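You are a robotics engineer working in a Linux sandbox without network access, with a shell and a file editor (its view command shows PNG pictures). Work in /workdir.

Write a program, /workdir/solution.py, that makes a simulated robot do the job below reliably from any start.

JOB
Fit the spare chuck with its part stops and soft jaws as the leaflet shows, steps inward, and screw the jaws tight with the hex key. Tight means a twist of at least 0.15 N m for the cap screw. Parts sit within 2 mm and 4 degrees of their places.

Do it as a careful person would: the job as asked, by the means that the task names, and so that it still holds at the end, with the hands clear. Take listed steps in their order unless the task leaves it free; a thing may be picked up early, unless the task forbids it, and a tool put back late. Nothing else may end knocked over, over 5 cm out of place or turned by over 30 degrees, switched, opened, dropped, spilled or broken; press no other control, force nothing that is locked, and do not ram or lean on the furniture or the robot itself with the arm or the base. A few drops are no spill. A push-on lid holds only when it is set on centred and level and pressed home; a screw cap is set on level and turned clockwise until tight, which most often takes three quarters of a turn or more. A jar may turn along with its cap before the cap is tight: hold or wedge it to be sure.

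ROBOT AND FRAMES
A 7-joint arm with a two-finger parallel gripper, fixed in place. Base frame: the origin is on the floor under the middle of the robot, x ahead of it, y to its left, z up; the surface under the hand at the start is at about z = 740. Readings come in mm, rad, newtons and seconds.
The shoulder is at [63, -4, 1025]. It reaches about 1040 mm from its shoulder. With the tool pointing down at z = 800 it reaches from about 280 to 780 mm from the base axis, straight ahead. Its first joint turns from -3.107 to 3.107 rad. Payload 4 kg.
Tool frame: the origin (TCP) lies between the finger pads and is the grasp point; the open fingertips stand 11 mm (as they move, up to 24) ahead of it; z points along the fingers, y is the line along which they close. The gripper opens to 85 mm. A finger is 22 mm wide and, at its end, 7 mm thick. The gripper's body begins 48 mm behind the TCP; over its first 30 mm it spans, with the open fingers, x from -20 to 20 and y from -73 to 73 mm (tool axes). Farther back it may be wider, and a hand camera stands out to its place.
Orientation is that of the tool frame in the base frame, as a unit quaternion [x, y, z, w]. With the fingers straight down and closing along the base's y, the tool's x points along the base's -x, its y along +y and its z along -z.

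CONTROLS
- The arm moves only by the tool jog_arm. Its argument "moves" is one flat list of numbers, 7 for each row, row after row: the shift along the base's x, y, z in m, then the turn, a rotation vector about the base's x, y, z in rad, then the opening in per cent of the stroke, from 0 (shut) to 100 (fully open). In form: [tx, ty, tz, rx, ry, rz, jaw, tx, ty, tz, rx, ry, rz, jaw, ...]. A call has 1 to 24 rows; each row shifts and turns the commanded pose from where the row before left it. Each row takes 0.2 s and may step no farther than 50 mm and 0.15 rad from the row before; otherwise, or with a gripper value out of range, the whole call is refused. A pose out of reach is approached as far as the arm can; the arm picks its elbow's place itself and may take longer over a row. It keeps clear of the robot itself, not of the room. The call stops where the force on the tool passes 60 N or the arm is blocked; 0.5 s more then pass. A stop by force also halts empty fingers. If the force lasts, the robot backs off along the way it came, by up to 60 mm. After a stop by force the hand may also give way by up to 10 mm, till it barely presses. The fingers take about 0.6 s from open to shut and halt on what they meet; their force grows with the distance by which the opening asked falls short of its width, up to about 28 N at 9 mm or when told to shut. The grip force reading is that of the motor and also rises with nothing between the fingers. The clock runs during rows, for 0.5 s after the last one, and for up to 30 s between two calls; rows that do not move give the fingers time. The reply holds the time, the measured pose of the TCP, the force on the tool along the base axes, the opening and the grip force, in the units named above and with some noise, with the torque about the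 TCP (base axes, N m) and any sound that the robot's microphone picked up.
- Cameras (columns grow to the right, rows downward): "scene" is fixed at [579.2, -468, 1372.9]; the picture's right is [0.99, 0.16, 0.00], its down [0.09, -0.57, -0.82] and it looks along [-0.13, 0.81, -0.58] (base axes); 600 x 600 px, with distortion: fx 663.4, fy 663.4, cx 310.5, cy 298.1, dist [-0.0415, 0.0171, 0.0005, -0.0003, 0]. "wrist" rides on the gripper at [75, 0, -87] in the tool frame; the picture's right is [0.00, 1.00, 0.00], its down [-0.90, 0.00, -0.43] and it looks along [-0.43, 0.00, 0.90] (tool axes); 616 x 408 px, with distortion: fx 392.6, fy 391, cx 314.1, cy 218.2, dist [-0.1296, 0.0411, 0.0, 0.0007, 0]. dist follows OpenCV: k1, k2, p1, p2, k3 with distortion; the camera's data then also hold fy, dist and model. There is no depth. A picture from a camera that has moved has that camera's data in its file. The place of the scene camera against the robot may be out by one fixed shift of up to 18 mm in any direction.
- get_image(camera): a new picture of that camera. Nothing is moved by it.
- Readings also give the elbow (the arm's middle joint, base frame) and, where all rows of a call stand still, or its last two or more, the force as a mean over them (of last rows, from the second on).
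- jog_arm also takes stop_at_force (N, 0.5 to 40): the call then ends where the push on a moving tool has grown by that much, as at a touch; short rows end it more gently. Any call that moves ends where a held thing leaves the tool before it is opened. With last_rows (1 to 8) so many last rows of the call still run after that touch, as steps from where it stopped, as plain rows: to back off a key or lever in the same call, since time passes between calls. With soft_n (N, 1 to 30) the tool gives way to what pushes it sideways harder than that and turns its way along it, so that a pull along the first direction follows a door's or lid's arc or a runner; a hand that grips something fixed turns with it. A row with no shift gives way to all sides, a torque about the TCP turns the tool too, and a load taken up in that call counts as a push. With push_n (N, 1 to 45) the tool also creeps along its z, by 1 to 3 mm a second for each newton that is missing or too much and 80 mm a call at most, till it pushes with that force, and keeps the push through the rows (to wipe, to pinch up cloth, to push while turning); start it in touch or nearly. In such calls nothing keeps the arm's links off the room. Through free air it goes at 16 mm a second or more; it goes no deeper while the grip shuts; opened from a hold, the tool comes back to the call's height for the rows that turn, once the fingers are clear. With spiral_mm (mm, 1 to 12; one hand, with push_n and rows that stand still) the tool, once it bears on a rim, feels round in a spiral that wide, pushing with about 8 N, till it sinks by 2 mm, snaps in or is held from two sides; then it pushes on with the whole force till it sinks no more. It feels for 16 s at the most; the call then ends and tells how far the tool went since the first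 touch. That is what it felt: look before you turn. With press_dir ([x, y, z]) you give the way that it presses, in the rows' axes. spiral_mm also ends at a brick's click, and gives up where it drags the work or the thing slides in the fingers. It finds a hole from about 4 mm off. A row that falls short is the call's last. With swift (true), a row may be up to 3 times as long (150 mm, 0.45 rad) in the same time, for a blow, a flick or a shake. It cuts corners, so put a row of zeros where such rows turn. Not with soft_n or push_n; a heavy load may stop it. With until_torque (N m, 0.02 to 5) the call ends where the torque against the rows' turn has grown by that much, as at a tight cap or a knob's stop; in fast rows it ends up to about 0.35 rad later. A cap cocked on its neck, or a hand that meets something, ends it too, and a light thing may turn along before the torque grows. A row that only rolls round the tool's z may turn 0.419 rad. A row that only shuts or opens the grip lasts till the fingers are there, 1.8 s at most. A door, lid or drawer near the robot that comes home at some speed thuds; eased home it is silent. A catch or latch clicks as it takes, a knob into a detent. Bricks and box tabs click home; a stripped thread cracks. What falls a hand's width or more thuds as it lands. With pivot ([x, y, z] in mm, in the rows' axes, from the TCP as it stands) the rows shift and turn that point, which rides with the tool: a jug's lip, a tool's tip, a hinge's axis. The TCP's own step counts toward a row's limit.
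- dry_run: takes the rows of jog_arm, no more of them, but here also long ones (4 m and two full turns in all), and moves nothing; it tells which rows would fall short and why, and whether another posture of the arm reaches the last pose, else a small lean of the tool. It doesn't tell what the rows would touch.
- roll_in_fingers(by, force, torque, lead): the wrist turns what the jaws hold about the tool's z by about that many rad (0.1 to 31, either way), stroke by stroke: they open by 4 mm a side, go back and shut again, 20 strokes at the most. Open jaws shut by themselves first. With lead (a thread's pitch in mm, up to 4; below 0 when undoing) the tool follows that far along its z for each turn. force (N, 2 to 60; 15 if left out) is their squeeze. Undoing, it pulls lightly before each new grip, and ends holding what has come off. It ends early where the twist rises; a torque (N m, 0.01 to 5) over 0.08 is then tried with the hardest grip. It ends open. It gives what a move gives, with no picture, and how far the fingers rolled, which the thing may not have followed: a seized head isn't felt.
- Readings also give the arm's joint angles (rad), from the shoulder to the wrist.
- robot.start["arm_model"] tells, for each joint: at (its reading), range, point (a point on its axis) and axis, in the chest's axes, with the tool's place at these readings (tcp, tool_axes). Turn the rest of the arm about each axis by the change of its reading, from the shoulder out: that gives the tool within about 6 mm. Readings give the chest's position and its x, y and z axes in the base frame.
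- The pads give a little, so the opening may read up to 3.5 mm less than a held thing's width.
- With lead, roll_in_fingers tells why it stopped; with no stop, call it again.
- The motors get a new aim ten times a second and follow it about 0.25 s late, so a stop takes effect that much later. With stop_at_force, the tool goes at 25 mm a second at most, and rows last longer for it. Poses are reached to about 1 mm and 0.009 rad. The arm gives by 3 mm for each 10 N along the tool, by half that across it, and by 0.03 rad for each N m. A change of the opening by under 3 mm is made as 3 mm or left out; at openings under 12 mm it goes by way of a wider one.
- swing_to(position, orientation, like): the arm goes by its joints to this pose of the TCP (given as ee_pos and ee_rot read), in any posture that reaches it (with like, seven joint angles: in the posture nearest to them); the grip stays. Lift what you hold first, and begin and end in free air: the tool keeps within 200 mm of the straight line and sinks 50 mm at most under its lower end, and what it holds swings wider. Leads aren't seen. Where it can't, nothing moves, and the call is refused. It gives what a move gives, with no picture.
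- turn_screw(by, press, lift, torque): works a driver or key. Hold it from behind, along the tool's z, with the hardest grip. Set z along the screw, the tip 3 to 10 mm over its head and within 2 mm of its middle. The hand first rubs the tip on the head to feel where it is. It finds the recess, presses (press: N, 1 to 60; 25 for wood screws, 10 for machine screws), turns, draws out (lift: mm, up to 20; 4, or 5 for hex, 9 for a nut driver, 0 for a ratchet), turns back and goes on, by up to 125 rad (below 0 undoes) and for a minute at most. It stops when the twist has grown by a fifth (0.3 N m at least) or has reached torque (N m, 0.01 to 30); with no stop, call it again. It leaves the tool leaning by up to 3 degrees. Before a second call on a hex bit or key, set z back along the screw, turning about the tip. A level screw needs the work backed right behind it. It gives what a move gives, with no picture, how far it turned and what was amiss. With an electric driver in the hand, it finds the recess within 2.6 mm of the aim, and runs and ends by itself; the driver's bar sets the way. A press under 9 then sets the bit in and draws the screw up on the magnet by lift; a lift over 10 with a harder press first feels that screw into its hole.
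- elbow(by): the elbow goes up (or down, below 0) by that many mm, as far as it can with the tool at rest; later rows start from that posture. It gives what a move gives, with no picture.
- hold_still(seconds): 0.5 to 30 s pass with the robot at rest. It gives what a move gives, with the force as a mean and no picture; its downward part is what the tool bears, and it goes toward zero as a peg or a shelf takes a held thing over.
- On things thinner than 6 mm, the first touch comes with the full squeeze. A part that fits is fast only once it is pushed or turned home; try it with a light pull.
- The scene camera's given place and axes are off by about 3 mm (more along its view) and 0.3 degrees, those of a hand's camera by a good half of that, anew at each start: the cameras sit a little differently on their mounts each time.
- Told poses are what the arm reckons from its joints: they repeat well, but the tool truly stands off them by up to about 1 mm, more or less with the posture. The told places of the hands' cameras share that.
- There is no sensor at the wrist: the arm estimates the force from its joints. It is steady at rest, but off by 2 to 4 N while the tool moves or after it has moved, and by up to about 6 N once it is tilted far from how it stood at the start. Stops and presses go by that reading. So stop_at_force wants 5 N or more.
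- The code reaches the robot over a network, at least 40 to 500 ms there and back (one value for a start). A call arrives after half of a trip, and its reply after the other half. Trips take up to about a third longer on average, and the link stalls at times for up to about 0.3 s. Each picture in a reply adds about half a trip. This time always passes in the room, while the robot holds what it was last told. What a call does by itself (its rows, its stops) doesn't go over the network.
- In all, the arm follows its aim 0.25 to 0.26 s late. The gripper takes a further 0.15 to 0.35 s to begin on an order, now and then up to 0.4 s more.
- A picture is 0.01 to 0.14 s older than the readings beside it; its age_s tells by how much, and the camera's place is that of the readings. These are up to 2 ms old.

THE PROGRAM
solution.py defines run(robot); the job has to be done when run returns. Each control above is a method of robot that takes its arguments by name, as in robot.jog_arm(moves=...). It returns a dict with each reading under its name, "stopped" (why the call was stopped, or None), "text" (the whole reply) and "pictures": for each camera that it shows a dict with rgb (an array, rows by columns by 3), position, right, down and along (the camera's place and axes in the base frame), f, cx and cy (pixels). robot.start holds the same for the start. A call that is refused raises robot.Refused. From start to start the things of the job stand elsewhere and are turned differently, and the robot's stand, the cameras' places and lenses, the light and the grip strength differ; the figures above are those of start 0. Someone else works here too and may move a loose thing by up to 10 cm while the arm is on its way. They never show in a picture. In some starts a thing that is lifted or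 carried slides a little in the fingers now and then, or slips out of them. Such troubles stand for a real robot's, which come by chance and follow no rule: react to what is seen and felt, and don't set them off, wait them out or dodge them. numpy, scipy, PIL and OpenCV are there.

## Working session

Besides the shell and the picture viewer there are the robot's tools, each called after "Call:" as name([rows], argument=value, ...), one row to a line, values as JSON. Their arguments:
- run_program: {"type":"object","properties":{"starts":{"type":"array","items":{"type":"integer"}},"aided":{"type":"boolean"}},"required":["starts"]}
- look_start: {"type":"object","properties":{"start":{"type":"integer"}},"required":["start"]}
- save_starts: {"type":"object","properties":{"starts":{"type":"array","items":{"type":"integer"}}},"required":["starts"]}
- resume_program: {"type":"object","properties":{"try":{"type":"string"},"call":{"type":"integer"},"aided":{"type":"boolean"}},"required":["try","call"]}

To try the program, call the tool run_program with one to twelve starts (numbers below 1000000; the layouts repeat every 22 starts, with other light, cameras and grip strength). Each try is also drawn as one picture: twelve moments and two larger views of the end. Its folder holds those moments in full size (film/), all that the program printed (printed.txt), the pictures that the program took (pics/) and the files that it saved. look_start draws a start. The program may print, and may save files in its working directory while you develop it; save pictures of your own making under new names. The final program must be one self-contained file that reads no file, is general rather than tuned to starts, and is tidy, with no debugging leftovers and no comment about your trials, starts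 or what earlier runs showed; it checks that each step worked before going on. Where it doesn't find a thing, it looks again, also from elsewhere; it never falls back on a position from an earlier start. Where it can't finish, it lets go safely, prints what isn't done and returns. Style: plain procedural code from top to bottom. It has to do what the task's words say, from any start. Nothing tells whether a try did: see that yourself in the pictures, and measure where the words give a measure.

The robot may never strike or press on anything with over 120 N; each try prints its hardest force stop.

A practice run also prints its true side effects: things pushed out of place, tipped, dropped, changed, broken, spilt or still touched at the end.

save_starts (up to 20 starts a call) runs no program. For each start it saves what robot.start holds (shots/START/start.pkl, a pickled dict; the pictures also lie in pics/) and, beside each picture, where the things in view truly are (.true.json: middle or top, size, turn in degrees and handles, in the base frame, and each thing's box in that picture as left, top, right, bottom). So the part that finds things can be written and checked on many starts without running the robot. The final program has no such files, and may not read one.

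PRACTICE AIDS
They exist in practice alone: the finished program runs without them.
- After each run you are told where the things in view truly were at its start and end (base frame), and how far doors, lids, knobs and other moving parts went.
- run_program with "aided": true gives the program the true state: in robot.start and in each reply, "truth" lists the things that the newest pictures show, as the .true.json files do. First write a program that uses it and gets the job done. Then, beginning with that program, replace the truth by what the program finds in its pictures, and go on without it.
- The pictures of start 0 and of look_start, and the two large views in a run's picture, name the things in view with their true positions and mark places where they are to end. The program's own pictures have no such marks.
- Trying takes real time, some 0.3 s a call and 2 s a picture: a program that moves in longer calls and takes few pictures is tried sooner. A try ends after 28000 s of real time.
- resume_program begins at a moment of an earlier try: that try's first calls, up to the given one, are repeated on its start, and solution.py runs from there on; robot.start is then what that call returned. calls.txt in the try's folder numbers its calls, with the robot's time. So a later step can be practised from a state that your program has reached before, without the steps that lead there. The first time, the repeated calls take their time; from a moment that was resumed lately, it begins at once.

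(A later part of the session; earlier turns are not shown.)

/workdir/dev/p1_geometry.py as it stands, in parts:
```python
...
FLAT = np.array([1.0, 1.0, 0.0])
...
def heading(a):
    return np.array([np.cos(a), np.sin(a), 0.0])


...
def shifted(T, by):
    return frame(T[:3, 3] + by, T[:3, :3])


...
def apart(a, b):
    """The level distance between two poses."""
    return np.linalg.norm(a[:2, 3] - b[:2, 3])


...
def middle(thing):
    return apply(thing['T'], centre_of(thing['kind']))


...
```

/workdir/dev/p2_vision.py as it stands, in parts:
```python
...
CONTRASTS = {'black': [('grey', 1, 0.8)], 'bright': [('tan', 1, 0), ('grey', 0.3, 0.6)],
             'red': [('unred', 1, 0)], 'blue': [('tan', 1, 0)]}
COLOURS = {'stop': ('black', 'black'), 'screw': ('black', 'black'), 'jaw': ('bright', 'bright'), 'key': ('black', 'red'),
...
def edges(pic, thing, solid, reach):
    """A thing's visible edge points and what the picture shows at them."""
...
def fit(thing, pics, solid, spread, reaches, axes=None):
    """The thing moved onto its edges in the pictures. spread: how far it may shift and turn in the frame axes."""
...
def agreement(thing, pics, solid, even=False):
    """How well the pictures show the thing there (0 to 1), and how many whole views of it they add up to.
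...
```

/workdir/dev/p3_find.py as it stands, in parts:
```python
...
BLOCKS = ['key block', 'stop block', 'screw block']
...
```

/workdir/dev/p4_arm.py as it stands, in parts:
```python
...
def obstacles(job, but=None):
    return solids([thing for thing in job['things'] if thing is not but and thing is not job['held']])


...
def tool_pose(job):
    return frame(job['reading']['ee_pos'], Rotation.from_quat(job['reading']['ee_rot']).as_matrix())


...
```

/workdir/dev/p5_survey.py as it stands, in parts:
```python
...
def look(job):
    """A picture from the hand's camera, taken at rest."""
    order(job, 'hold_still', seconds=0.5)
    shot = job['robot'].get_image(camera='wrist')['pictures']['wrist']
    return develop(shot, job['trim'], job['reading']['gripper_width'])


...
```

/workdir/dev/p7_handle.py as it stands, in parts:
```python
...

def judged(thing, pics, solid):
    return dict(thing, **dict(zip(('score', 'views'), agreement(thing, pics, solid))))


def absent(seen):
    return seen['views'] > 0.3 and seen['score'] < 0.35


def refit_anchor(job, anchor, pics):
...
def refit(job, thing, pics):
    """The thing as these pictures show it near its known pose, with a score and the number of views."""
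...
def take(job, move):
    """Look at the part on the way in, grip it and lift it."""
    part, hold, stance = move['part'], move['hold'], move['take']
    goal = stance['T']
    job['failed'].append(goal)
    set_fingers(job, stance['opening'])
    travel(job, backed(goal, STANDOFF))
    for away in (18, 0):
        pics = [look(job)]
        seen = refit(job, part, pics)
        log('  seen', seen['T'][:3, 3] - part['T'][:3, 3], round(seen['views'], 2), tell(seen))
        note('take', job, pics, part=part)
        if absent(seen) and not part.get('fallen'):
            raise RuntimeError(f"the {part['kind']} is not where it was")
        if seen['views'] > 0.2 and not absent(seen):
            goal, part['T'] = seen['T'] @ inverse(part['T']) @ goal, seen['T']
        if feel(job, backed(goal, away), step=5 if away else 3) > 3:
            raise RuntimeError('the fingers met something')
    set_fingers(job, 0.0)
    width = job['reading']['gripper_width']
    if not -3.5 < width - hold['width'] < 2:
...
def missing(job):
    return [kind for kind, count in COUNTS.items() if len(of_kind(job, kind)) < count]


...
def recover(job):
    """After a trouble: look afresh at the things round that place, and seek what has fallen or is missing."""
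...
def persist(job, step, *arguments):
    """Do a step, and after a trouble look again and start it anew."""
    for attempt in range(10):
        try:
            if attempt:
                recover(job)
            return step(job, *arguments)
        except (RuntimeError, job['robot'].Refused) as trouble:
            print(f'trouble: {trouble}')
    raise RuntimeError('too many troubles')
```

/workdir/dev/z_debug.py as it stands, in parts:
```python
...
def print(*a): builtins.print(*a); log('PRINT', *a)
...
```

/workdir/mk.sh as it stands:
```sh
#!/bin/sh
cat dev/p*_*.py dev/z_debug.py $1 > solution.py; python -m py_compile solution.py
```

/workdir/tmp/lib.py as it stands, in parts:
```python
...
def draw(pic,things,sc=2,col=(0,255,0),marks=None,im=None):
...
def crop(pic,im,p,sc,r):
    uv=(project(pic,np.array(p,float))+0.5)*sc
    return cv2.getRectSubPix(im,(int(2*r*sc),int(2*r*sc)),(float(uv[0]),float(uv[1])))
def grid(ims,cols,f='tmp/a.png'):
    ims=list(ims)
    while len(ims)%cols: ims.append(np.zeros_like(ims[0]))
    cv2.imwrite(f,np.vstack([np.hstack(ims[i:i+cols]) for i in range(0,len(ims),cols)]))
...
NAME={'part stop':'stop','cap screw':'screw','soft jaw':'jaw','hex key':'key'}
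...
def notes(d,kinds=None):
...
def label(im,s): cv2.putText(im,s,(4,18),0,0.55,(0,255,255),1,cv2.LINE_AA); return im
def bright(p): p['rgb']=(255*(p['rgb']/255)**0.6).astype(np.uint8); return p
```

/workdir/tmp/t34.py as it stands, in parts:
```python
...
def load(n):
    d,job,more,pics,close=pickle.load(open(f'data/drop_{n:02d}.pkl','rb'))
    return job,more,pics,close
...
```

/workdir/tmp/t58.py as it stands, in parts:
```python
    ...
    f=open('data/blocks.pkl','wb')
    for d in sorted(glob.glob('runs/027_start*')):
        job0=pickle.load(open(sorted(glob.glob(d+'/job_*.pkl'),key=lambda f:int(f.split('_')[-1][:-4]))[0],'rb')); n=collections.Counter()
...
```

View /workdir/tmp/a.png

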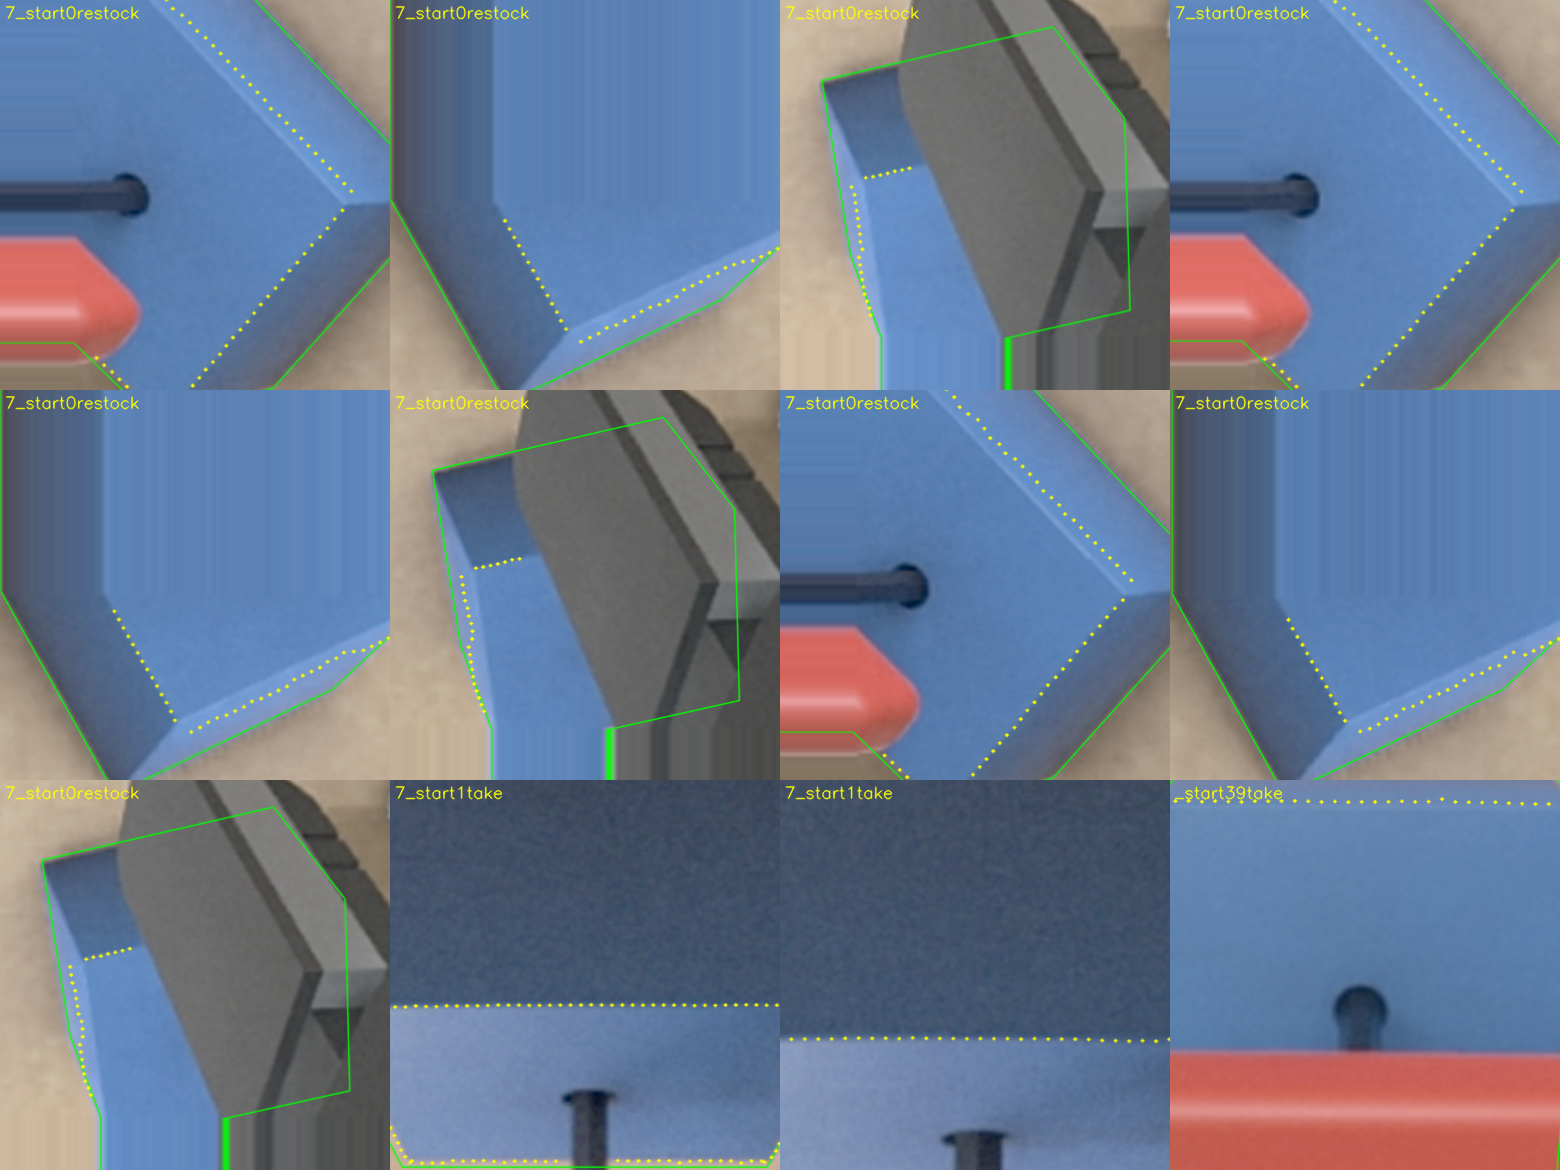

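```bash
cd /workdir; cat > tmp/t60.py <<'EOF'
exec(open('/workdir/tmp/lib.py').read())
import collections
def cases():
    f=open('data/blocks.pkl','rb')
    while True:
        try: yield pickle.load(f)
        except EOFError: return
for C in ([('tan',1,0)],[('tan',1,0),('grey',1,1)],[('tan',1,0.5),('grey',1,1)],[('tan',0.5,0),('grey',1.5,1.5)],[('tan',0.5,0.3),('grey',2,2)],[('tan',1,0),('grey',0.5,0.5)]):
    CONTRASTS['blue']=C
    E=collections.defaultdict(list); rng=np.random.default_rng(0)
    for d,what,pics,job,b in cases():
        solid=obstacles(job)
        s=judged(fit(dict(b,T=shifted(b['T'],rng.normal(size=3)*FLAT*1.0)),pics,solid,*(([3,3,0,0,0,0.1],(8,5,3)) if what=='restock' else ([2,2,0.3,0,0,0.02],(6,4,3)))),pics,solid)
        w=judged(fit(dict(b,T=shifted(b['T'],heading(rng.uniform(0,7))*25)),pics,solid,*(([3,3,0,0,0,0.1],(8,5,3)) if what=='restock' else ([2,2,0.3,0,0,0.02],(6,4,3)))),pics,solid)
        E[what!='restock',b['kind']].append((apart(s['T'],b['T']),s['score'],s['views'],w['score']))
    print(C)
    for k,v in sorted(E.items()):
        v=np.array(v); print('  ',k,len(v),'err mean/max',v[:,0].mean().round(2),np.sort(v[:,0])[-3:],'score',v[:,1].mean().round(2),np.sort(v[:,1])[:3],'wrong',np.sort(v[:,3])[-4:])
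EOF
OMP_NUM_THREADS=1 python tmp/t60.py
```

```text
[('tan', 1, 0)]
   (False, 'key block') 19 err mean/max 1.66 [5.09 5.66 5.69] score 0.79 [0.41 0.44 0.49] wrong [0.27 0.28 0.32 0.34]
   (False, 'screw block') 17 err mean/max 0.91 [1.33 1.37 1.43] score 1.0 [0.99 0.99 0.99] wrong [0.19 0.22 0.35 0.64]
   (False, 'stop block') 29 err mean/max 0.77 [1.38 1.54 1.59] score 0.98 [0.92 0.93 0.94] wrong [0.43 0.57 0.64 0.72]
   (True, 'key block') 25 err mean/max 0.86 [1.34 1.53 1.58] score 0.87 [0.51 0.52 0.54] wrong [0.07 0.11 0.14 0.17]
   (True, 'screw block') 20 err mean/max 1.02 [1.42 2.   2.47] score 0.9 [0.49 0.67 0.68] wrong [0.08 0.11 0.19 0.84]
   (True, 'stop block') 9 err mean/max 0.67 [0.88 1.05 1.14] score 0.92 [0.56 0.89 0.9 ] wrong [0.01 0.02 0.03 0.2 ]
[('tan', 1, 0), ('grey', 1, 1)]
   (False, 'key block') 19 err mean/max 0.69 [1.34 1.39 1.71] score 0.95 [0.85 0.9  0.91] wrong [0.31 0.31 0.35 0.46]
   (False, 'screw block') 17 err mean/max 0.94 [1.41 1.5  1.5 ] score 1.0 [0.99 0.99 0.99] wrong [0.23 0.24 0.35 0.64]
   (False, 'stop block') 29 err mean/max 0.74 [1.33 1.36 1.64] score 0.98 [0.91 0.94 0.95] wrong [0.45 0.6  0.65 0.73]
   (True, 'key block') 25 err mean/max 0.82 [1.08 1.36 1.54] score 0.92 [0.54 0.79 0.83] wrong [0.16 0.17 0.18 0.2 ]
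   (True, 'screw block') 20 err mean/max 0.95 [1.54 1.96 2.5 ] score 0.93 [0.77 0.84 0.86] wrong [0.12 0.14 0.23 0.84]
   (True, 'stop block') 9 err mean/max 0.7 [0.96 1.09 1.19] score 0.9 [0.49 0.85 0.93] wrong [0.05 0.05 0.06 0.26]
[('tan', 1, 0.5), ('grey', 1, 1)]
   (False, 'key block') 19 err mean/max 0.69 [1.34 1.39 1.71] score 0.95 [0.85 0.91 0.91] wrong [0.3  0.31 0.31 0.46]
   (False, 'screw block') 17 err mean/max 0.94 [1.41 1.5  1.5 ] score 1.0 [0.99 0.99 0.99] wrong [0.21 0.24 0.35 0.65]
   (False, 'stop block') 29 err mean/max 0.74 [1.33 1.36 1.64] score 0.98 [0.91 0.94 0.95] wrong [0.46 0.6  0.65 0.73]
   (True, 'key block') 25 err mean/max 0.82 [1.08 1.36 1.53] score 0.92 [0.54 0.79 0.83] wrong [0.16 0.17 0.18 0.2 ]
   (True, 'screw block') 20 err mean/max 0.95 [1.56 1.96 2.49] score 0.92 [0.76 0.77 0.86] wrong [0.12 0.12 0.17 0.84]
   (True, 'stop block') 9 err mean/max 0.7 [0.96 1.09 1.19] score 0.9 [0.49 0.85 0.93] wrong [0.05 0.05 0.06 0.26]
[('tan', 0.5, 0), ('grey', 1.5, 1.5)]
   (False, 'key block') 19 err mean/max 0.7 [1.32 1.5  1.7 ] score 0.95 [0.87 0.87 0.89] wrong [0.32 0.33 0.49 0.49]
   (False, 'screw block') 17 err mean/max 0.95 [1.42 1.53 1.56] score 0.99 [0.97 0.98 0.98] wrong [0.22 0.23 0.36 0.66]
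   (False, 'stop block') 29 err mean/max 0.72 [1.31 1.41 1.64] score 0.98 [0.91 0.93 0.94] wrong [0.21 0.47 0.64 0.73]
   (True, 'key block') 25 err mean/max 0.82 [1.16 1.4  1.55] score 0.9 [0.54 0.73 0.82] wrong [0.1  0.17 0.19 0.2 ]
   (True, 'screw block') 20 err mean/max 0.92 [1.47 1.95 2.5 ] score 0.9 [0.69 0.8  0.82] wrong [0.1  0.15 0.22 0.82]
   (True, 'stop block') 9 err mean/max 0.73 [1.13 1.19 1.24] score 0.89 [0.49 0.82 0.88] wrong [0.06 0.08 0.09 0.35]
[('tan', 0.5, 0.3), ('grey', 2, 2)]
   (False, 'key block') 19 err mean/max 0.71 [1.31 1.54 1.7 ] score 0.96 [0.87 0.9  0.9 ] wrong [0.28 0.36 0.47 0.52]
   (False, 'screw block') 17 err mean/max 0.95 [1.43 1.53 1.57] score 0.99 [0.96 0.97 0.97] wrong [0.26 0.28 0.38 0.69]
   (False, 'stop block') 29 err mean/max 0.72 [1.31 1.42 1.64] score 0.98 [0.92 0.93 0.93] wrong [0.25 0.33 0.47 0.75]
   (True, 'key block') 25 err mean/max 0.81 [1.19 1.41 1.56] score 0.9 [0.54 0.78 0.82] wrong [0.2  0.2  0.22 0.22]
   (True, 'screw block') 20 err mean/max 0.83 [1.34 1.46 1.96] score 0.9 [0.7  0.82 0.84] wrong [0.13 0.28 0.36 0.82]
   (True, 'stop block') 9 err mean/max 0.74 [1.14 1.19 1.26] score 0.89 [0.49 0.82 0.87] wrong [0.09 0.13 0.14 0.47]
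[('tan', 1, 0), ('grey', 0.5, 0.5)]
   (False, 'key block') 19 err mean/max 0.72 [1.36 1.36 1.73] score 0.9 [0.74 0.77 0.78] wrong [0.29 0.29 0.29 0.35]
   (False, 'screw block') 17 err mean/max 0.94 [1.4  1.48 1.48] score 1.0 [0.99 0.99 0.99] wrong [0.2  0.24 0.32 0.64]
   (False, 'stop block') 29 err mean/max 0.74 [1.35 1.37 1.63] score 0.98 [0.91 0.94 0.95] wrong [0.43 0.59 0.64 0.72]
   (True, 'key block') 25 err mean/max 0.83 [1.06 1.37 1.53] score 0.91 [0.54 0.72 0.8 ] wrong [0.12 0.14 0.16 0.18]
   (True, 'screw block') 20 err mean/max 0.99 [1.51 1.96 2.5 ] score 0.92 [0.72 0.76 0.85] wrong [0.08 0.11 0.24 0.84]
   (True, 'stop block') 9 err mean/max 0.69 [0.94 1.07 1.18] score 0.91 [0.51 0.86 0.94] wrong [0.03 0.03 0.04 0.22]
```

```bash
cd /workdir; cp -r dev tmp/dev_old4; sed -i "s/'red': \[('unred', 1, 0)\], 'blue': \[('tan', 1, 0)\]}/'red': [('unred', 1, 0)], 'blue': [('tan', 1, 0), ('grey', 1, 1)]}/" dev/p2_vision.py; grep -n "CONTRASTS = " -A1 dev/p2_vision.py
cat > tmp/t61.py <<'EOF'
exec(open('/workdir/tmp/lib.py').read())
ims=[]; import collections; S=collections.defaultdict(list)
for d in sorted(glob.glob('runs/027_start*')):
    k=0; last=None
    for what,pics,job,more in notes(d,['take']):
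        part=[t for t in job['things'] if t['kind']==more['part']['kind'] and np.allclose(t['T'],more['part']['T'])][0]
        seen=refit(job,part,pics)
        tr=[u for u in pics[0]['truth'] if NAME.get(u['name'])==part['kind'] and np.linalg.norm(middle(part)-u['centre'])<6]
        near=np.linalg.norm(tool_pose(job)[:3,3]-middle(part))<55
        S[part['kind'],near,bool(tr)].append((round(seen['score'],2),round(seen['views'],2)))
        if seen['score']<0.55 and tr:
            print(d,part['kind'],near,seen['score'],seen['views'])
            ims.append(label(crop(pics[0],draw(bright(pics[0]),[seen],3,marks=[edges(pics[0],seen,obstacles(job,part),3)]),middle(seen),3,65),d[-8:]+f" {seen['score']:.2f} {near}"))
for k,v in sorted(S.items()): print(k,len(v),sorted(v)[:6],sorted(v)[-2:])
grid(ims[:12],4)
EOF
OMP_NUM_THREADS=1 python tmp/t61.py
```

```text
8:CONTRASTS = {'black': [('grey', 1, 0.8)], 'bright': [('tan', 1, 0), ('grey', 0.3, 0.6)],
9-             'red': [('unred', 1, 0)], 'blue': [('tan', 1, 0), ('grey', 1, 1)]}
runs/027_start0 key False 0.48571366395055526 0.8306878306878307
runs/027_start39 stop True 0.15685463984007827 1.0
runs/027_start39 stop True 0.47244463784598023 1.0
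runs/027_start7 stop True 0.5049629298031972 1.0
runs/027_start9 screw False 0.44142500689164166 1.0
runs/027_start9 screw True 0.3391384743581039 1.0
('jaw', np.False_, True) 29 [(0.72, 1.0), (0.76, 1.0), (0.83, 1.0), (0.89, 1.0), (0.9, 1.0), (0.92, 1.0)] [(1.0, 1.0), (1.0, 1.0)]
('jaw', np.True_, False) 1 [(0.0, 1.0)] [(0.0, 1.0)]
('jaw', np.True_, True) 28 [(0.59, 1.0), (0.63, 1.0), (0.63, 1.0), (0.64, 1.0), (0.64, 1.0), (0.66, 1.0)] [(0.95, 1.0), (0.96, 1.0)]
('key', np.False_, True) 33 [(0.49, 0.83), (0.64, 0.68), (0.75, 0.83), (0.76, 0.99), (0.88, 0.7), (0.89, 0.65)] [(1.0, 1.0), (1.0, 1.0)]
('key', np.True_, True) 17 [(0.73, 0.74), (0.81, 0.74), (0.84, 0.74), (0.86, 0.86), (0.9, 0.74), (0.9, 0.74)] [(0.96, 0.85), (0.96, 0.86)]
('screw', np.False_, True) 35 [(0.44, 1.0), (0.66, 0.97), (0.67, 1.0), (0.67, 1.0), (0.7, 1.0), (0.72, 1.0)] [(0.99, 1.0), (1.0, 1.0)]
('screw', np.True_, True) 35 [(0.34, 1.0), (0.58, 0.11), (0.64, 0.93), (0.66, 1.0), (0.67, 1.0), (0.68, 1.0)] [(0.95, 1.0), (0.95, 1.0)]
('stop', np.False_, True) 34 [(0.74, 1.0), (0.76, 1.0), (0.81, 1.0), (0.81, 1.0), (0.83, 1.0), (0.84, 1.0)] [(1.0, 1.0), (1.0, 1.0)]
('stop', np.True_, True) 34 [(0.16, 1.0), (0.47, 1.0), (0.5, 1.0), (0.65, 1.0), (0.66, 1.0), (0.67, 1.0)] [(1.0, 1.0), (1.0, 1.0)]
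```

View /workdir/tmp/a.png

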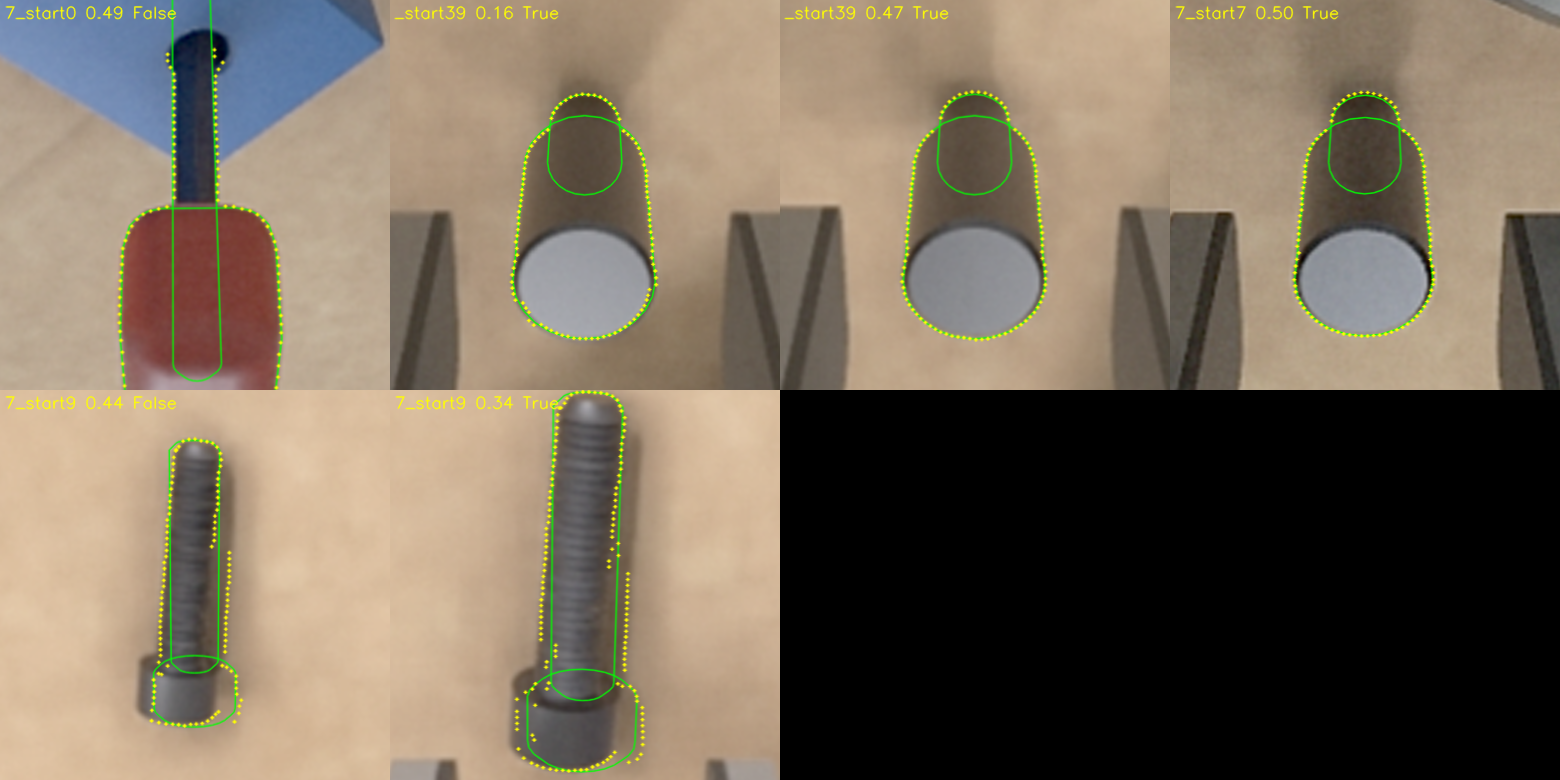

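```bash
cd /workdir; python - <<'EOF'
import re
p='dev/p7_handle.py'; s=open(p).read()
s=s.replace("""def judged(thing, pics, solid):
    return dict(thing, **dict(zip(('score', 'views'), agreement(thing, pics, solid))))


def absent(seen):
    return seen['views'] > 0.3 and seen['score'] < 0.35
""","""def judged(thing, pics, solid):
    score, views = agreement(thing, pics, solid, even=thing['kind'] in BLOCKS)
    return dict(thing, score=score, views=views)


def absent(seen, least=0.35):
    return seen['views'] > 0.3 and seen['score'] < least
""")
s=s.replace("""    for away in (18, 0):
        pics = [look(job)]""","""    for away, least in ((18, 0.35), (0, 0.1)):
        pics = [look(job)]""")
s=s.replace("if absent(seen) and not part.get('fallen'):","if absent(seen, least) and not part.get('fallen'):")
s=s.replace("""    for attempt in range(10):
        try:
            if attempt:
                recover(job)
            return step(job, *arguments)
        except (RuntimeError, job['robot'].Refused) as trouble:
            print(f'trouble: {trouble}')
    raise RuntimeError('too many troubles')""","""    vain_searches = 0
    for attempt in range(16):
        try:
            if attempt:
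                recover(job)
                vain_searches += bool(missing(job))
            return step(job, *arguments)
        except (RuntimeError, job['robot'].Refused) as trouble:
            print(f'trouble: {trouble}')
        if vain_searches == 3:
            raise RuntimeError(f'a {missing(job)[0]} was not found')
    raise RuntimeError('too many troubles')""")
open(p,'w').write(s)
EOF
sed -i 's/^for C in .*/for C in ([("tan",1,0),("grey",1,1)],):/' tmp/t60.py; OMP_NUM_THREADS=1 python tmp/t60.py; for d in runs/027_start*; do echo $d; grep -E "PRINT|END" $d/log.txt | cut -c1-90 | tr '\n' ';'; echo; done
```

```text
[('tan', 1, 0), ('grey', 1, 1)]
   (False, 'key block') 19 err mean/max 0.69 [1.34 1.39 1.71] score 0.94 [0.87 0.87 0.88] wrong [0.21 0.22 0.32 0.47]
   (False, 'screw block') 17 err mean/max 0.94 [1.41 1.5  1.5 ] score 1.0 [0.98 0.99 0.99] wrong [0.2  0.22 0.34 0.48]
   (False, 'stop block') 29 err mean/max 0.74 [1.33 1.36 1.64] score 0.98 [0.9  0.91 0.92] wrong [0.34 0.48 0.59 0.71]
   (True, 'key block') 25 err mean/max 0.82 [1.08 1.36 1.54] score 0.92 [0.48 0.8  0.83] wrong [0.13 0.13 0.16 0.19]
   (True, 'screw block') 20 err mean/max 0.95 [1.54 1.96 2.5 ] score 0.92 [0.73 0.73 0.81] wrong [0.09 0.11 0.24 0.66]
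   (True, 'stop block') 9 err mean/max 0.7 [0.96 1.09 1.19] score 0.89 [0.49 0.89 0.89] wrong [0.05 0.05 0.06 0.27]
runs/027_start0
PRINT trouble: the jaw slipped;PRINT trouble: the jaw slipped;PRINT trouble: the screw slipped;PRINT trouble: the key has shifted in the fingers;PRINT trouble: the key does not go in;PRINT in put_down the key does not go in;PRINT in put_down the key slipped;PRINT trouble: the key slipped;PRINT done;END 3041.4 cpu 111.238571165;
runs/027_start1
PRINT trouble: the screw slipped;PRINT trouble: the key has shifted in the fingers;PRINT trouble: the key has shifted in the fingers;PRINT done;END 2553.5 cpu 119.968558531;
runs/027_start13
PRINT trouble: the screw slipped;PRINT trouble: the screw slipped;PRINT trouble: the key has shifted in the fingers;PRINT done;END 1906.8 cpu 49.799500775;
runs/027_start39
PRINT trouble: the stop slipped;PRINT trouble: the stop is not where it was;PRINT trouble: the stop slipped;PRINT trouble: the stop slipped;PRINT trouble: the stop slipped;PRINT trouble: the jaw slipped;PRINT trouble: the screw slipped;PRINT trouble: the key has shifted in the fingers;PRINT trouble: the key has shifted in the fingers;PRINT done;END 3546.0 cpu 172.68363004;
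runs/027_start4
PRINT trouble: the stop slipped;PRINT trouble: the stop slipped;PRINT trouble: the jaw is not where it was;PRINT done;END 2078.4 cpu 74.400806224;
runs/027_start7
PRINT done;END 1943.0 cpu 35.366011973;
runs/027_start8
PRINT done;END 1563.4 cpu 46.567916608;
runs/027_start9
PRINT trouble: the stop slipped;PRINT trouble: the jaw slipped;PRINT trouble: the screw is not where it was;PRINT trouble: the screw slipped;PRINT trouble: the key has shifted in the fingers;PRINT trouble: the key has shifted in the fingers;PRINT done;END 2308.6 cpu 57.494845254;
```

```bash
cd /workdir; python - <<'EOF'
p='dev/p7_handle.py'; s=open(p).read()
s=s.replace("""            raise RuntimeError(f'a {missing(job)[0]} was not found')
""","""            raise RuntimeError('a lost thing was not found again')
""")
open(p,'w').write(s)
EOF
./mk.sh
```

```text
(no output)
```

Call:
run_program(starts=[46,47,49,50,54,55,56,58,59,60], aided=true)

```text
start 46: the program ran to its end; ended at 2204 s after 1144 calls; force stops 0; side effects: none; picture: runs/028_start46/film.png
truly, at the start (base frame, mm): part stop middle [665.0, -266.0, 760.0], turned 50.0 degrees; soft jaw middle [537.0, -95.0, 755.0], turned 172.0 degrees; part stop middle [623.0, -356.0, 760.0], turned -96.0 degrees; soft jaw middle [449.0, -213.0, 755.0], turned 44.0 degrees; part stop middle [689.0, -369.0, 760.0], turned 82.0 degrees; soft jaw middle [565.0, -331.0, 755.0], turned -48.0 degrees; cap screw middle [107.0, -699.0, 745.0], turned -20.0 degrees; cap screw middle [383.0, -513.0, 761.0], turned 171.0 degrees; cap screw middle [250.0, -583.0, 745.0], turned 4.0 degrees; stop block middle [544.0, -191.0, 751.0], turned -135.0 degrees
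truly, at the end (base frame, mm): part stop middle [407.0, -407.0, 808.0], turned 52.0 degrees; soft jaw middle [380.0, -445.0, 822.0], turned -165.0 degrees; part stop middle [465.0, -422.0, 808.0], turned 160.0 degrees; soft jaw middle [469.0, -469.0, 822.0], turned -45.0 degrees; part stop middle [422.0, -465.0, 808.0], turned 141.0 degrees; soft jaw middle [445.0, -380.0, 822.0], turned 75.0 degrees; cap screw middle [468.0, -468.0, 818.0], turned 26.0 degrees; cap screw middle [445.0, -381.0, 818.0], turned 177.0 degrees; cap screw middle [381.0, -445.0, 818.0], turned 150.0 degrees; hex key middle [378.0, -624.0, 793.0], turned -123.0 degrees; stop block middle [544.0, -191.0, 751.0], turned -135.0 degrees; screw block middle [191.0, -544.0, 753.0], turned -135.0 degrees; key block middle [378.0, -623.0, 763.0], turned -123.0 degrees
trouble: the key has shifted in the fingers
done

start 47: the program ran to its end; ended at 1904 s after 1102 calls; force stops 0; side effects: none; picture: runs/028_start47/film.png
truly, at the start (base frame, mm): part stop middle [314.0, 630.0, 760.0], turned -102.0 degrees; soft jaw middle [255.0, 589.0, 755.0], turned -135.0 degrees; part stop middle [241.0, 754.0, 760.0], turned -40.0 degrees; soft jaw middle [376.0, 592.0, 755.0], turned -30.0 degrees; part stop middle [216.0, 456.0, 760.0], turned 32.0 degrees; soft jaw middle [140.0, 398.0, 755.0], turned -114.0 degrees; cap screw middle [578.0, 150.0, 745.0], turned -88.0 degrees; cap screw middle [368.0, 248.0, 745.0], turned -13.0 degrees; cap screw middle [482.0, 272.0, 745.0], turned -66.0 degrees; stop block middle [120.0, 544.0, 751.0], turned -45.0 degrees
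truly, at the end (base frame, mm): part stop middle [394.0, 423.0, 808.0], turned -101.0 degrees; soft jaw middle [374.0, 381.0, 822.0], turned -75.0 degrees; part stop middle [352.0, 465.0, 808.0], turned -101.0 degrees; soft jaw middle [398.0, 469.0, 822.0], turned 45.0 degrees; part stop middle [336.0, 407.0, 808.0], turned -149.0 degrees; soft jaw middle [310.0, 445.0, 822.0], turned 165.0 degrees; cap screw middle [397.0, 468.0, 818.0], turned -56.0 degrees; cap screw middle [374.0, 381.0, 818.0], turned -99.0 degrees; cap screw middle [310.0, 445.0, 818.0], turned 126.0 degrees; screw block middle [474.0, 191.0, 753.0], turned -45.0 degrees; hex key middle [619.0, 324.0, 794.0], turned -16.0 degrees; stop block middle [120.0, 544.0, 751.0], turned -45.0 degrees; key block middle [618.0, 323.0, 763.0], turned -15.0 degrees; leaflet middle [639.0, 592.0, 873.0], turned -38.0 degrees
done

start 49: the program ran to its end; ended at 1877 s after 1099 calls; force stops 0; side effects: none; picture: runs/028_start49/film.png
truly, at the start (base frame, mm): part stop middle [416.0, 528.0, 760.0], turned 23.0 degrees; soft jaw middle [663.0, 474.0, 755.0], turned -128.0 degrees; part stop middle [436.0, 312.0, 760.0], turned 67.0 degrees; soft jaw middle [466.0, 579.0, 755.0], turned 175.0 degrees; part stop middle [481.0, 352.0, 760.0], turned -94.0 degrees; soft jaw middle [673.0, 374.0, 755.0], turned -141.0 degrees; cap screw middle [439.0, -44.0, 745.0], turned 166.0 degrees; cap screw middle [539.0, -35.0, 767.0], turned -53.0 degrees; cap screw middle [586.0, -159.0, 745.0], turned -175.0 degrees; screw block middle [524.0, 8.0, 753.0], turned -71.0 degrees; hex key middle [704.0, 20.0, 793.0], turned -120.0 degrees; key block middle [704.0, 20.0, 763.0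], turned -120.0 degrees
truly, at the end (base frame, mm): part stop middle [628.0, 170.0, 808.0], turned -142.0 degrees; soft jaw middle [584.0, 245.0, 822.0], turned 120.0 degrees; part stop middle [575.0, 200.0, 808.0], turned -7.0 degrees; soft jaw middle [663.0, 199.0, 822.0], turned 0.0 degrees; part stop middle [627.0, 230.0, 808.0], turned -94.0 degrees; soft jaw middle [584.0, 154.0, 822.0], turned -120.0 degrees; cap screw middle [662.0, 200.0, 818.0], turned 73.0 degrees; cap screw middle [584.0, 155.0, 818.0], turned 126.0 degrees; cap screw middle [584.0, 245.0, 818.0], turned 141.0 degrees; screw block middle [524.0, 8.0, 753.0], turned -71.0 degrees; hex key middle [704.0, 20.0, 793.0], turned -121.0 degrees; key block middle [704.0, 20.0, 763.0], turned -120.0 degrees; stop block middle [520.0, 450.0, 751.0], turned -90.0 degrees
done

start 50: the program ran to its end; ended at 1958 s after 1136 calls; force stops 0; side effects: none; picture: runs/028_start50/film.png
truly, at the start (base frame, mm): part stop middle [539.0, -101.0, 760.0], turned -138.0 degrees; soft jaw middle [703.0, 166.0, 755.0], turned 69.0 degrees; part stop middle [619.0, 248.0, 760.0], turned -175.0 degrees; soft jaw middle [497.0, 45.0, 755.0], turned 103.0 degrees; part stop middle [477.0, 211.0, 760.0], turned -48.0 degrees; soft jaw middle [693.0, 264.0, 755.0], turned -6.0 degrees; cap screw middle [700.0, -189.0, 745.0], turned 79.0 degrees; cap screw middle [530.0, -34.0, 745.0], turned -170.0 degrees; cap screw middle [464.0, -137.0, 745.0], turned 165.0 degrees; stop block middle [570.0, 250.0, 751.0], turned -90.0 degrees
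truly, at the end (base frame, mm): part stop middle [678.0, 30.0, 808.0], turned -65.0 degrees; soft jaw middle [634.0, -46.0, 822.0], turned -120.0 degrees; part stop middle [625.0, 0.0, 808.0], turned -57.0 degrees; soft jaw middle [713.0, -1.0, 822.0], turned 0.0 degrees; part stop middle [678.0, -31.0, 808.0], turned 179.0 degrees; soft jaw middle [634.0, 46.0, 822.0], turned 120.0 degrees; cap screw middle [634.0, 45.0, 818.0], turned 57.0 degrees; cap screw middle [634.0, -45.0, 818.0], turned 164.0 degrees; cap screw middle [712.0, 0.0, 818.0], turned 56.0 degrees; screw block middle [569.0, -251.0, 753.0], turned -90.0 degrees; stop block middle [570.0, 250.0, 751.0], turned -90.0 degrees
done

start 54: the program ran to its end; ended at 2464 s after 1300 calls; force stops 0; side effects: none; picture: runs/028_start54/film.png
truly, at the start (base frame, mm): part stop middle [166.0, 710.0, 760.0], turned 68.0 degrees; soft jaw middle [160.0, 799.0, 755.0], turned 24.0 degrees; part stop middle [239.0, 423.0, 760.0], turned -60.0 degrees; soft jaw middle [309.0, 772.0, 755.0], turned 138.0 degrees; part stop middle [231.0, 545.0, 748.0], turned -135.0 degrees; soft jaw middle [280.0, 658.0, 755.0], turned -37.0 degrees; cap screw middle [269.0, 375.0, 745.0], turned -155.0 degrees; cap screw middle [508.0, 430.0, 745.0], turned 57.0 degrees; cap screw middle [390.0, 374.0, 745.0], turned -70.0 degrees; stop block middle [120.0, 615.0, 751.0], turned -45.0 degrees; hex key middle [546.0, 320.0, 793.0], turned -14.0 degrees; screw block middle [474.0, 262.0, 753.0], turned -45.0 degrees
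truly, at the end (base frame, mm): part stop middle [352.0, 536.0, 808.0], turned -51.0 degrees; soft jaw middle [374.0, 451.0, 822.0], turned -76.0 degrees; part stop middle [336.0, 477.0, 808.0], turned 76.0 degrees; soft jaw middle [309.0, 516.0, 822.0], turned 166.0 degrees; part stop middle [394.0, 493.0, 808.0], turned 138.0 degrees; soft jaw middle [398.0, 540.0, 822.0], turned 45.0 degrees; cap screw middle [374.0, 452.0, 818.0], turned -100.0 degrees; cap screw middle [397.0, 539.0, 818.0], turned 110.0 degrees; cap screw middle [310.0, 516.0, 818.0], turned 34.0 degrees; hex key middle [546.0, 320.0, 793.0], turned -15.0 degrees; screw block middle [474.0, 262.0, 753.0], turned -45.0 degrees; key block middle [546.0, 320.0, 763.0], turned -14.0 degrees; stop block middle [120.0, 615.0, 751.0], turned -45.0 degrees; leaflet middle [609.0, 621.0, 873.0], turned -29.0 degrees
trouble: the jaw does not go in
trouble: the fingers met something
trouble: the screw slipped
trouble: the fingers met something
done

start 55: the program ran to its end; ended at 1653 s after 868 calls; force stops 0; side effects: none; picture: runs/028_start55/film.png
truly, at the start (base frame, mm): part stop middle [496.0, 266.0, 760.0], turned 153.0 degrees; soft jaw middle [783.0, 394.0, 755.0], turned -120.0 degrees; part stop middle [624.0, 411.0, 760.0], turned 127.0 degrees; soft jaw middle [731.0, 327.0, 755.0], turned 173.0 degrees; part stop middle [686.0, 372.0, 760.0], turned -163.0 degrees; soft jaw middle [579.0, 344.0, 755.0], turned -153.0 degrees; cap screw middle [542.0, -168.0, 745.0], turned 155.0 degrees; cap screw middle [608.0, 61.0, 745.0], turned -170.0 degrees; cap screw middle [530.0, 147.0, 745.0], turned 78.0 degrees; screw block middle [570.0, -50.0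, 753.0], turned -90.0 degrees; hex key middle [744.0, -85.0, 793.0], turned -107.0 degrees; key block middle [744.0, -85.0, 763.0], turned -107.0 degrees
truly, at the end (base frame, mm): part stop middle [678.0, 170.0, 808.0], turned -178.0 degrees; soft jaw middle [634.0, 245.0, 822.0], turned 120.0 degrees; part stop middle [678.0, 230.0, 808.0], turned 66.0 degrees; soft jaw middle [633.0, 154.0, 822.0], turned -120.0 degrees; part stop middle [625.0, 200.0, 808.0], turned 31.0 degrees; soft jaw middle [713.0, 199.0, 822.0], turned -1.0 degrees; cap screw middle [712.0, 200.0, 818.0], turned -112.0 degrees; cap screw middle [634.0, 155.0, 818.0], turned 100.0 degrees; cap screw middle [634.0, 245.0, 818.0], turned 149.0 degrees; screw block middle [570.0, -50.0, 753.0], turned -90.0 degrees; hex key middle [745.0, -86.0, 794.0], turned -106.0 degrees; stop block middle [570.0, 450.0, 751.0], turned -90.0 degrees; key block middle [744.0, -85.0, 763.0], turned -107.0 degrees
done

start 56: the program ran to its end; ended at 3098 s after 1591 calls; force stops 0; side effects: none; picture: runs/028_start56/film.png
truly, at the start (base frame, mm): part stop middle [813.0, -142.0, 760.0], turned -5.0 degrees; soft jaw middle [725.0, 46.0, 755.0], turned 73.0 degrees; part stop middle [490.0, -225.0, 760.0], turned 43.0 degrees; soft jaw middle [790.0, -211.0, 755.0], turned -160.0 degrees; part stop middle [583.0, -187.0, 760.0], turned 134.0 degrees; soft jaw middle [667.0, -245.0, 755.0], turned -79.0 degrees; cap screw middle [427.0, -279.0, 745.0], turned 124.0 degrees; cap screw middle [378.0, -249.0, 745.0], turned 173.0 degrees; cap screw middle [402.0, -424.0, 745.0], turned 27.0 degrees; screw block middle [297.0, -438.0, 753.0], turned -135.0 degrees
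truly, at the end (base frame, mm): part stop middle [528.0, -359.0, 808.0], turned -4.0 degrees; soft jaw middle [551.0, -274.0, 822.0], turned 75.0 degrees; part stop middle [571.0, -316.0, 808.0], turned 50.0 degrees; soft jaw middle [486.0, -339.0, 822.0], turned -164.0 degrees; part stop middle [513.0, -301.0, 808.0], turned -168.0 degrees; soft jaw middle [575.0, -362.0, 822.0], turned -45.0 degrees; cap screw middle [574.0, -362.0, 818.0], turned 163.0 degrees; cap screw middle [551.0, -275.0, 818.0], turned 179.0 degrees; cap screw middle [487.0, -339.0, 818.0], turned 79.0 degrees; hex key middle [491.0, -509.0, 793.0], turned -126.0 degrees; screw block middle [297.0, -438.0, 753.0], turned -135.0 degrees; key block middle [492.0, -509.0, 763.0], turned -126.0 degrees; stop block middle [651.0, -85.0, 751.0], turned -135.0 degrees
trouble: the stop slipped
trouble: the jaw is not where it was
trouble: the screw slipped
trouble: the fingers met something
trouble: the screw slipped
trouble: the key has shifted in the fingers
trouble: the key has shifted in the fingers
trouble: the key has shifted in the fingers
trouble: the key has shifted in the fingers
done

start 58: the program ran to its end; ended at 1420 s after 820 calls; force stops 0; side effects: none; picture: runs/028_start58/film.png
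truly, at the start (base frame, mm): part stop middle [509.0, 6.0, 760.0], turned -61.0 degrees; soft jaw middle [644.0, 138.0, 755.0], turned -157.0 degrees; part stop middle [774.0, 241.0, 760.0], turned 173.0 degrees; soft jaw middle [796.0, 117.0, 755.0], turned -166.0 degrees; part stop middle [533.0, 84.0, 760.0], turned 14.0 degrees; soft jaw middle [686.0, 294.0, 755.0], turned 175.0 degrees; cap screw middle [626.0, -149.0, 745.0], turned -177.0 degrees; cap screw middle [625.0, -227.0, 745.0], turned 88.0 degrees; cap screw middle [497.0, -175.0, 745.0], turned -110.0 degrees; hex key middle [715.0, -175.0, 793.0], turned -83.0 degrees; screw block middle [570.0, -250.0, 753.0], turned -90.0 degrees; key block middle [715.0, -175.0, 763.0], turned -83.0 degrees; stop block middle [570.0, 250.0, 751.0], turned -90.0 degrees
truly, at the end (base frame, mm): part stop middle [625.0, 0.0, 808.0], turned 104.0 degrees; soft jaw middle [633.0, -46.0, 822.0], turned -120.0 degrees; part stop middle [678.0, -31.0, 808.0], turned 157.0 degrees; soft jaw middle [634.0, 46.0, 822.0], turned 120.0 degrees; part stop middle [678.0, 30.0, 808.0], turned -1.0 degrees; soft jaw middle [713.0, 0.0, 822.0], turned 0.0 degrees; cap screw middle [634.0, 45.0, 818.0], turned 54.0 degrees; cap screw middle [634.0, -45.0, 818.0], turned -147.0 degrees; cap screw middle [712.0, 0.0, 818.0], turned 59.0 degrees; hex key middle [716.0, -175.0, 793.0], turned -83.0 degrees; screw block middle [570.0, -250.0, 753.0], turned -90.0 degrees; stop block middle [570.0, 250.0, 751.0], turned -90.0 degrees; key block middle [715.0, -175.0, 763.0], turned -83.0 degrees
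done

start 59: the program ran to its end; ended at 2219 s after 1405 calls; force stops 0; side effects: none; picture: runs/028_start59/film.png
truly, at the start (base frame, mm): part stop middle [282.0, 744.0, 760.0], turned -21.0 degrees; soft jaw middle [-19.0, 591.0, 755.0], turned 104.0 degrees; part stop middle [149.0, 615.0, 760.0], turned 100.0 degrees; soft jaw middle [310.0, 437.0, 755.0], turned -105.0 degrees; part stop middle [144.0, 569.0, 760.0], turned 114.0 degrees; soft jaw middle [22.0, 710.0, 755.0], turned 109.0 degrees; cap screw middle [382.0, 473.0, 745.0], turned -89.0 degrees; cap screw middle [477.0, 465.0, 745.0], turned -130.0 degrees; cap screw middle [310.0, 511.0, 745.0], turned -124.0 degrees
truly, at the end (base frame, mm): part stop middle [330.0, 628.0, 808.0], turned 24.0 degrees; soft jaw middle [346.0, 584.0, 822.0], turned -30.0 degrees; part stop middle [270.0, 628.0, 808.0], turned 71.0 degrees; soft jaw middle [254.0, 583.0, 822.0], turned -150.0 degrees; part stop middle [300.0, 575.0, 808.0], turned 176.0 degrees; soft jaw middle [300.0, 663.0, 822.0], turned 90.0 degrees; cap screw middle [345.0, 584.0, 818.0], turned -136.0 degrees; cap screw middle [255.0, 584.0, 818.0], turned -100.0 degrees; cap screw middle [300.0, 662.0, 818.0], turned -111.0 degrees; stop block middle [50.0, 520.0, 751.0], turned 0.0 degrees; hex key middle [501.0, 628.0, 793.0], turned -4.0 degrees; screw block middle [549.0, 519.0, 753.0], turned 1.0 degrees; key block middle [500.0, 628.0, 763.0], turned -3.0 degrees
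trouble: the key ran off the screw
done

start 60: the program ran to its end; ended at 1680 s after 1050 calls; force stops 0; side effects: none; picture: runs/028_start60/film.png
truly, at the start (base frame, mm): part stop middle [679.0, 260.0, 760.0], turned 154.0 degrees; soft jaw middle [501.0, 198.0, 755.0], turned 31.0 degrees; part stop middle [707.0, 421.0, 760.0], turned -179.0 degrees; soft jaw middle [495.0, 283.0, 755.0], turned -38.0 degrees; part stop middle [640.0, 232.0, 760.0], turned 10.0 degrees; soft jaw middle [569.0, 130.0, 755.0], turned 166.0 degrees; cap screw middle [508.0, -97.0, 745.0], turned -118.0 degrees; cap screw middle [508.0, -388.0, 745.0], turned 117.0 degrees; cap screw middle [645.0, -200.0, 745.0], turned 46.0 degrees; stop block middle [570.0, 250.0, 751.0], turned -90.0 degrees
truly, at the end (base frame, mm): part stop middle [625.0, 0.0, 808.0], turned -118.0 degrees; soft jaw middle [634.0, -46.0, 822.0], turned -120.0 degrees; part stop middle [678.0, 30.0, 808.0], turned 118.0 degrees; soft jaw middle [713.0, 0.0, 822.0], turned 0.0 degrees; part stop middle [677.0, -30.0, 808.0], turned 101.0 degrees; soft jaw middle [634.0, 45.0, 822.0], turned 120.0 degrees; cap screw middle [712.0, 0.0, 818.0], turned 53.0 degrees; cap screw middle [634.0, 45.0, 818.0], turned 56.0 degrees; cap screw middle [634.0, -45.0, 818.0], turned -128.0 degrees; screw block middle [569.0, -250.0, 753.0], turned -90.0 degrees; stop block middle [570.0, 250.0, 751.0], turned -90.0 degrees; hex key middle [767.0, -162.0, 793.0], turned -93.0 degrees; key block middle [768.0, -162.0, 763.0], turned -93.0 degrees
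done
```

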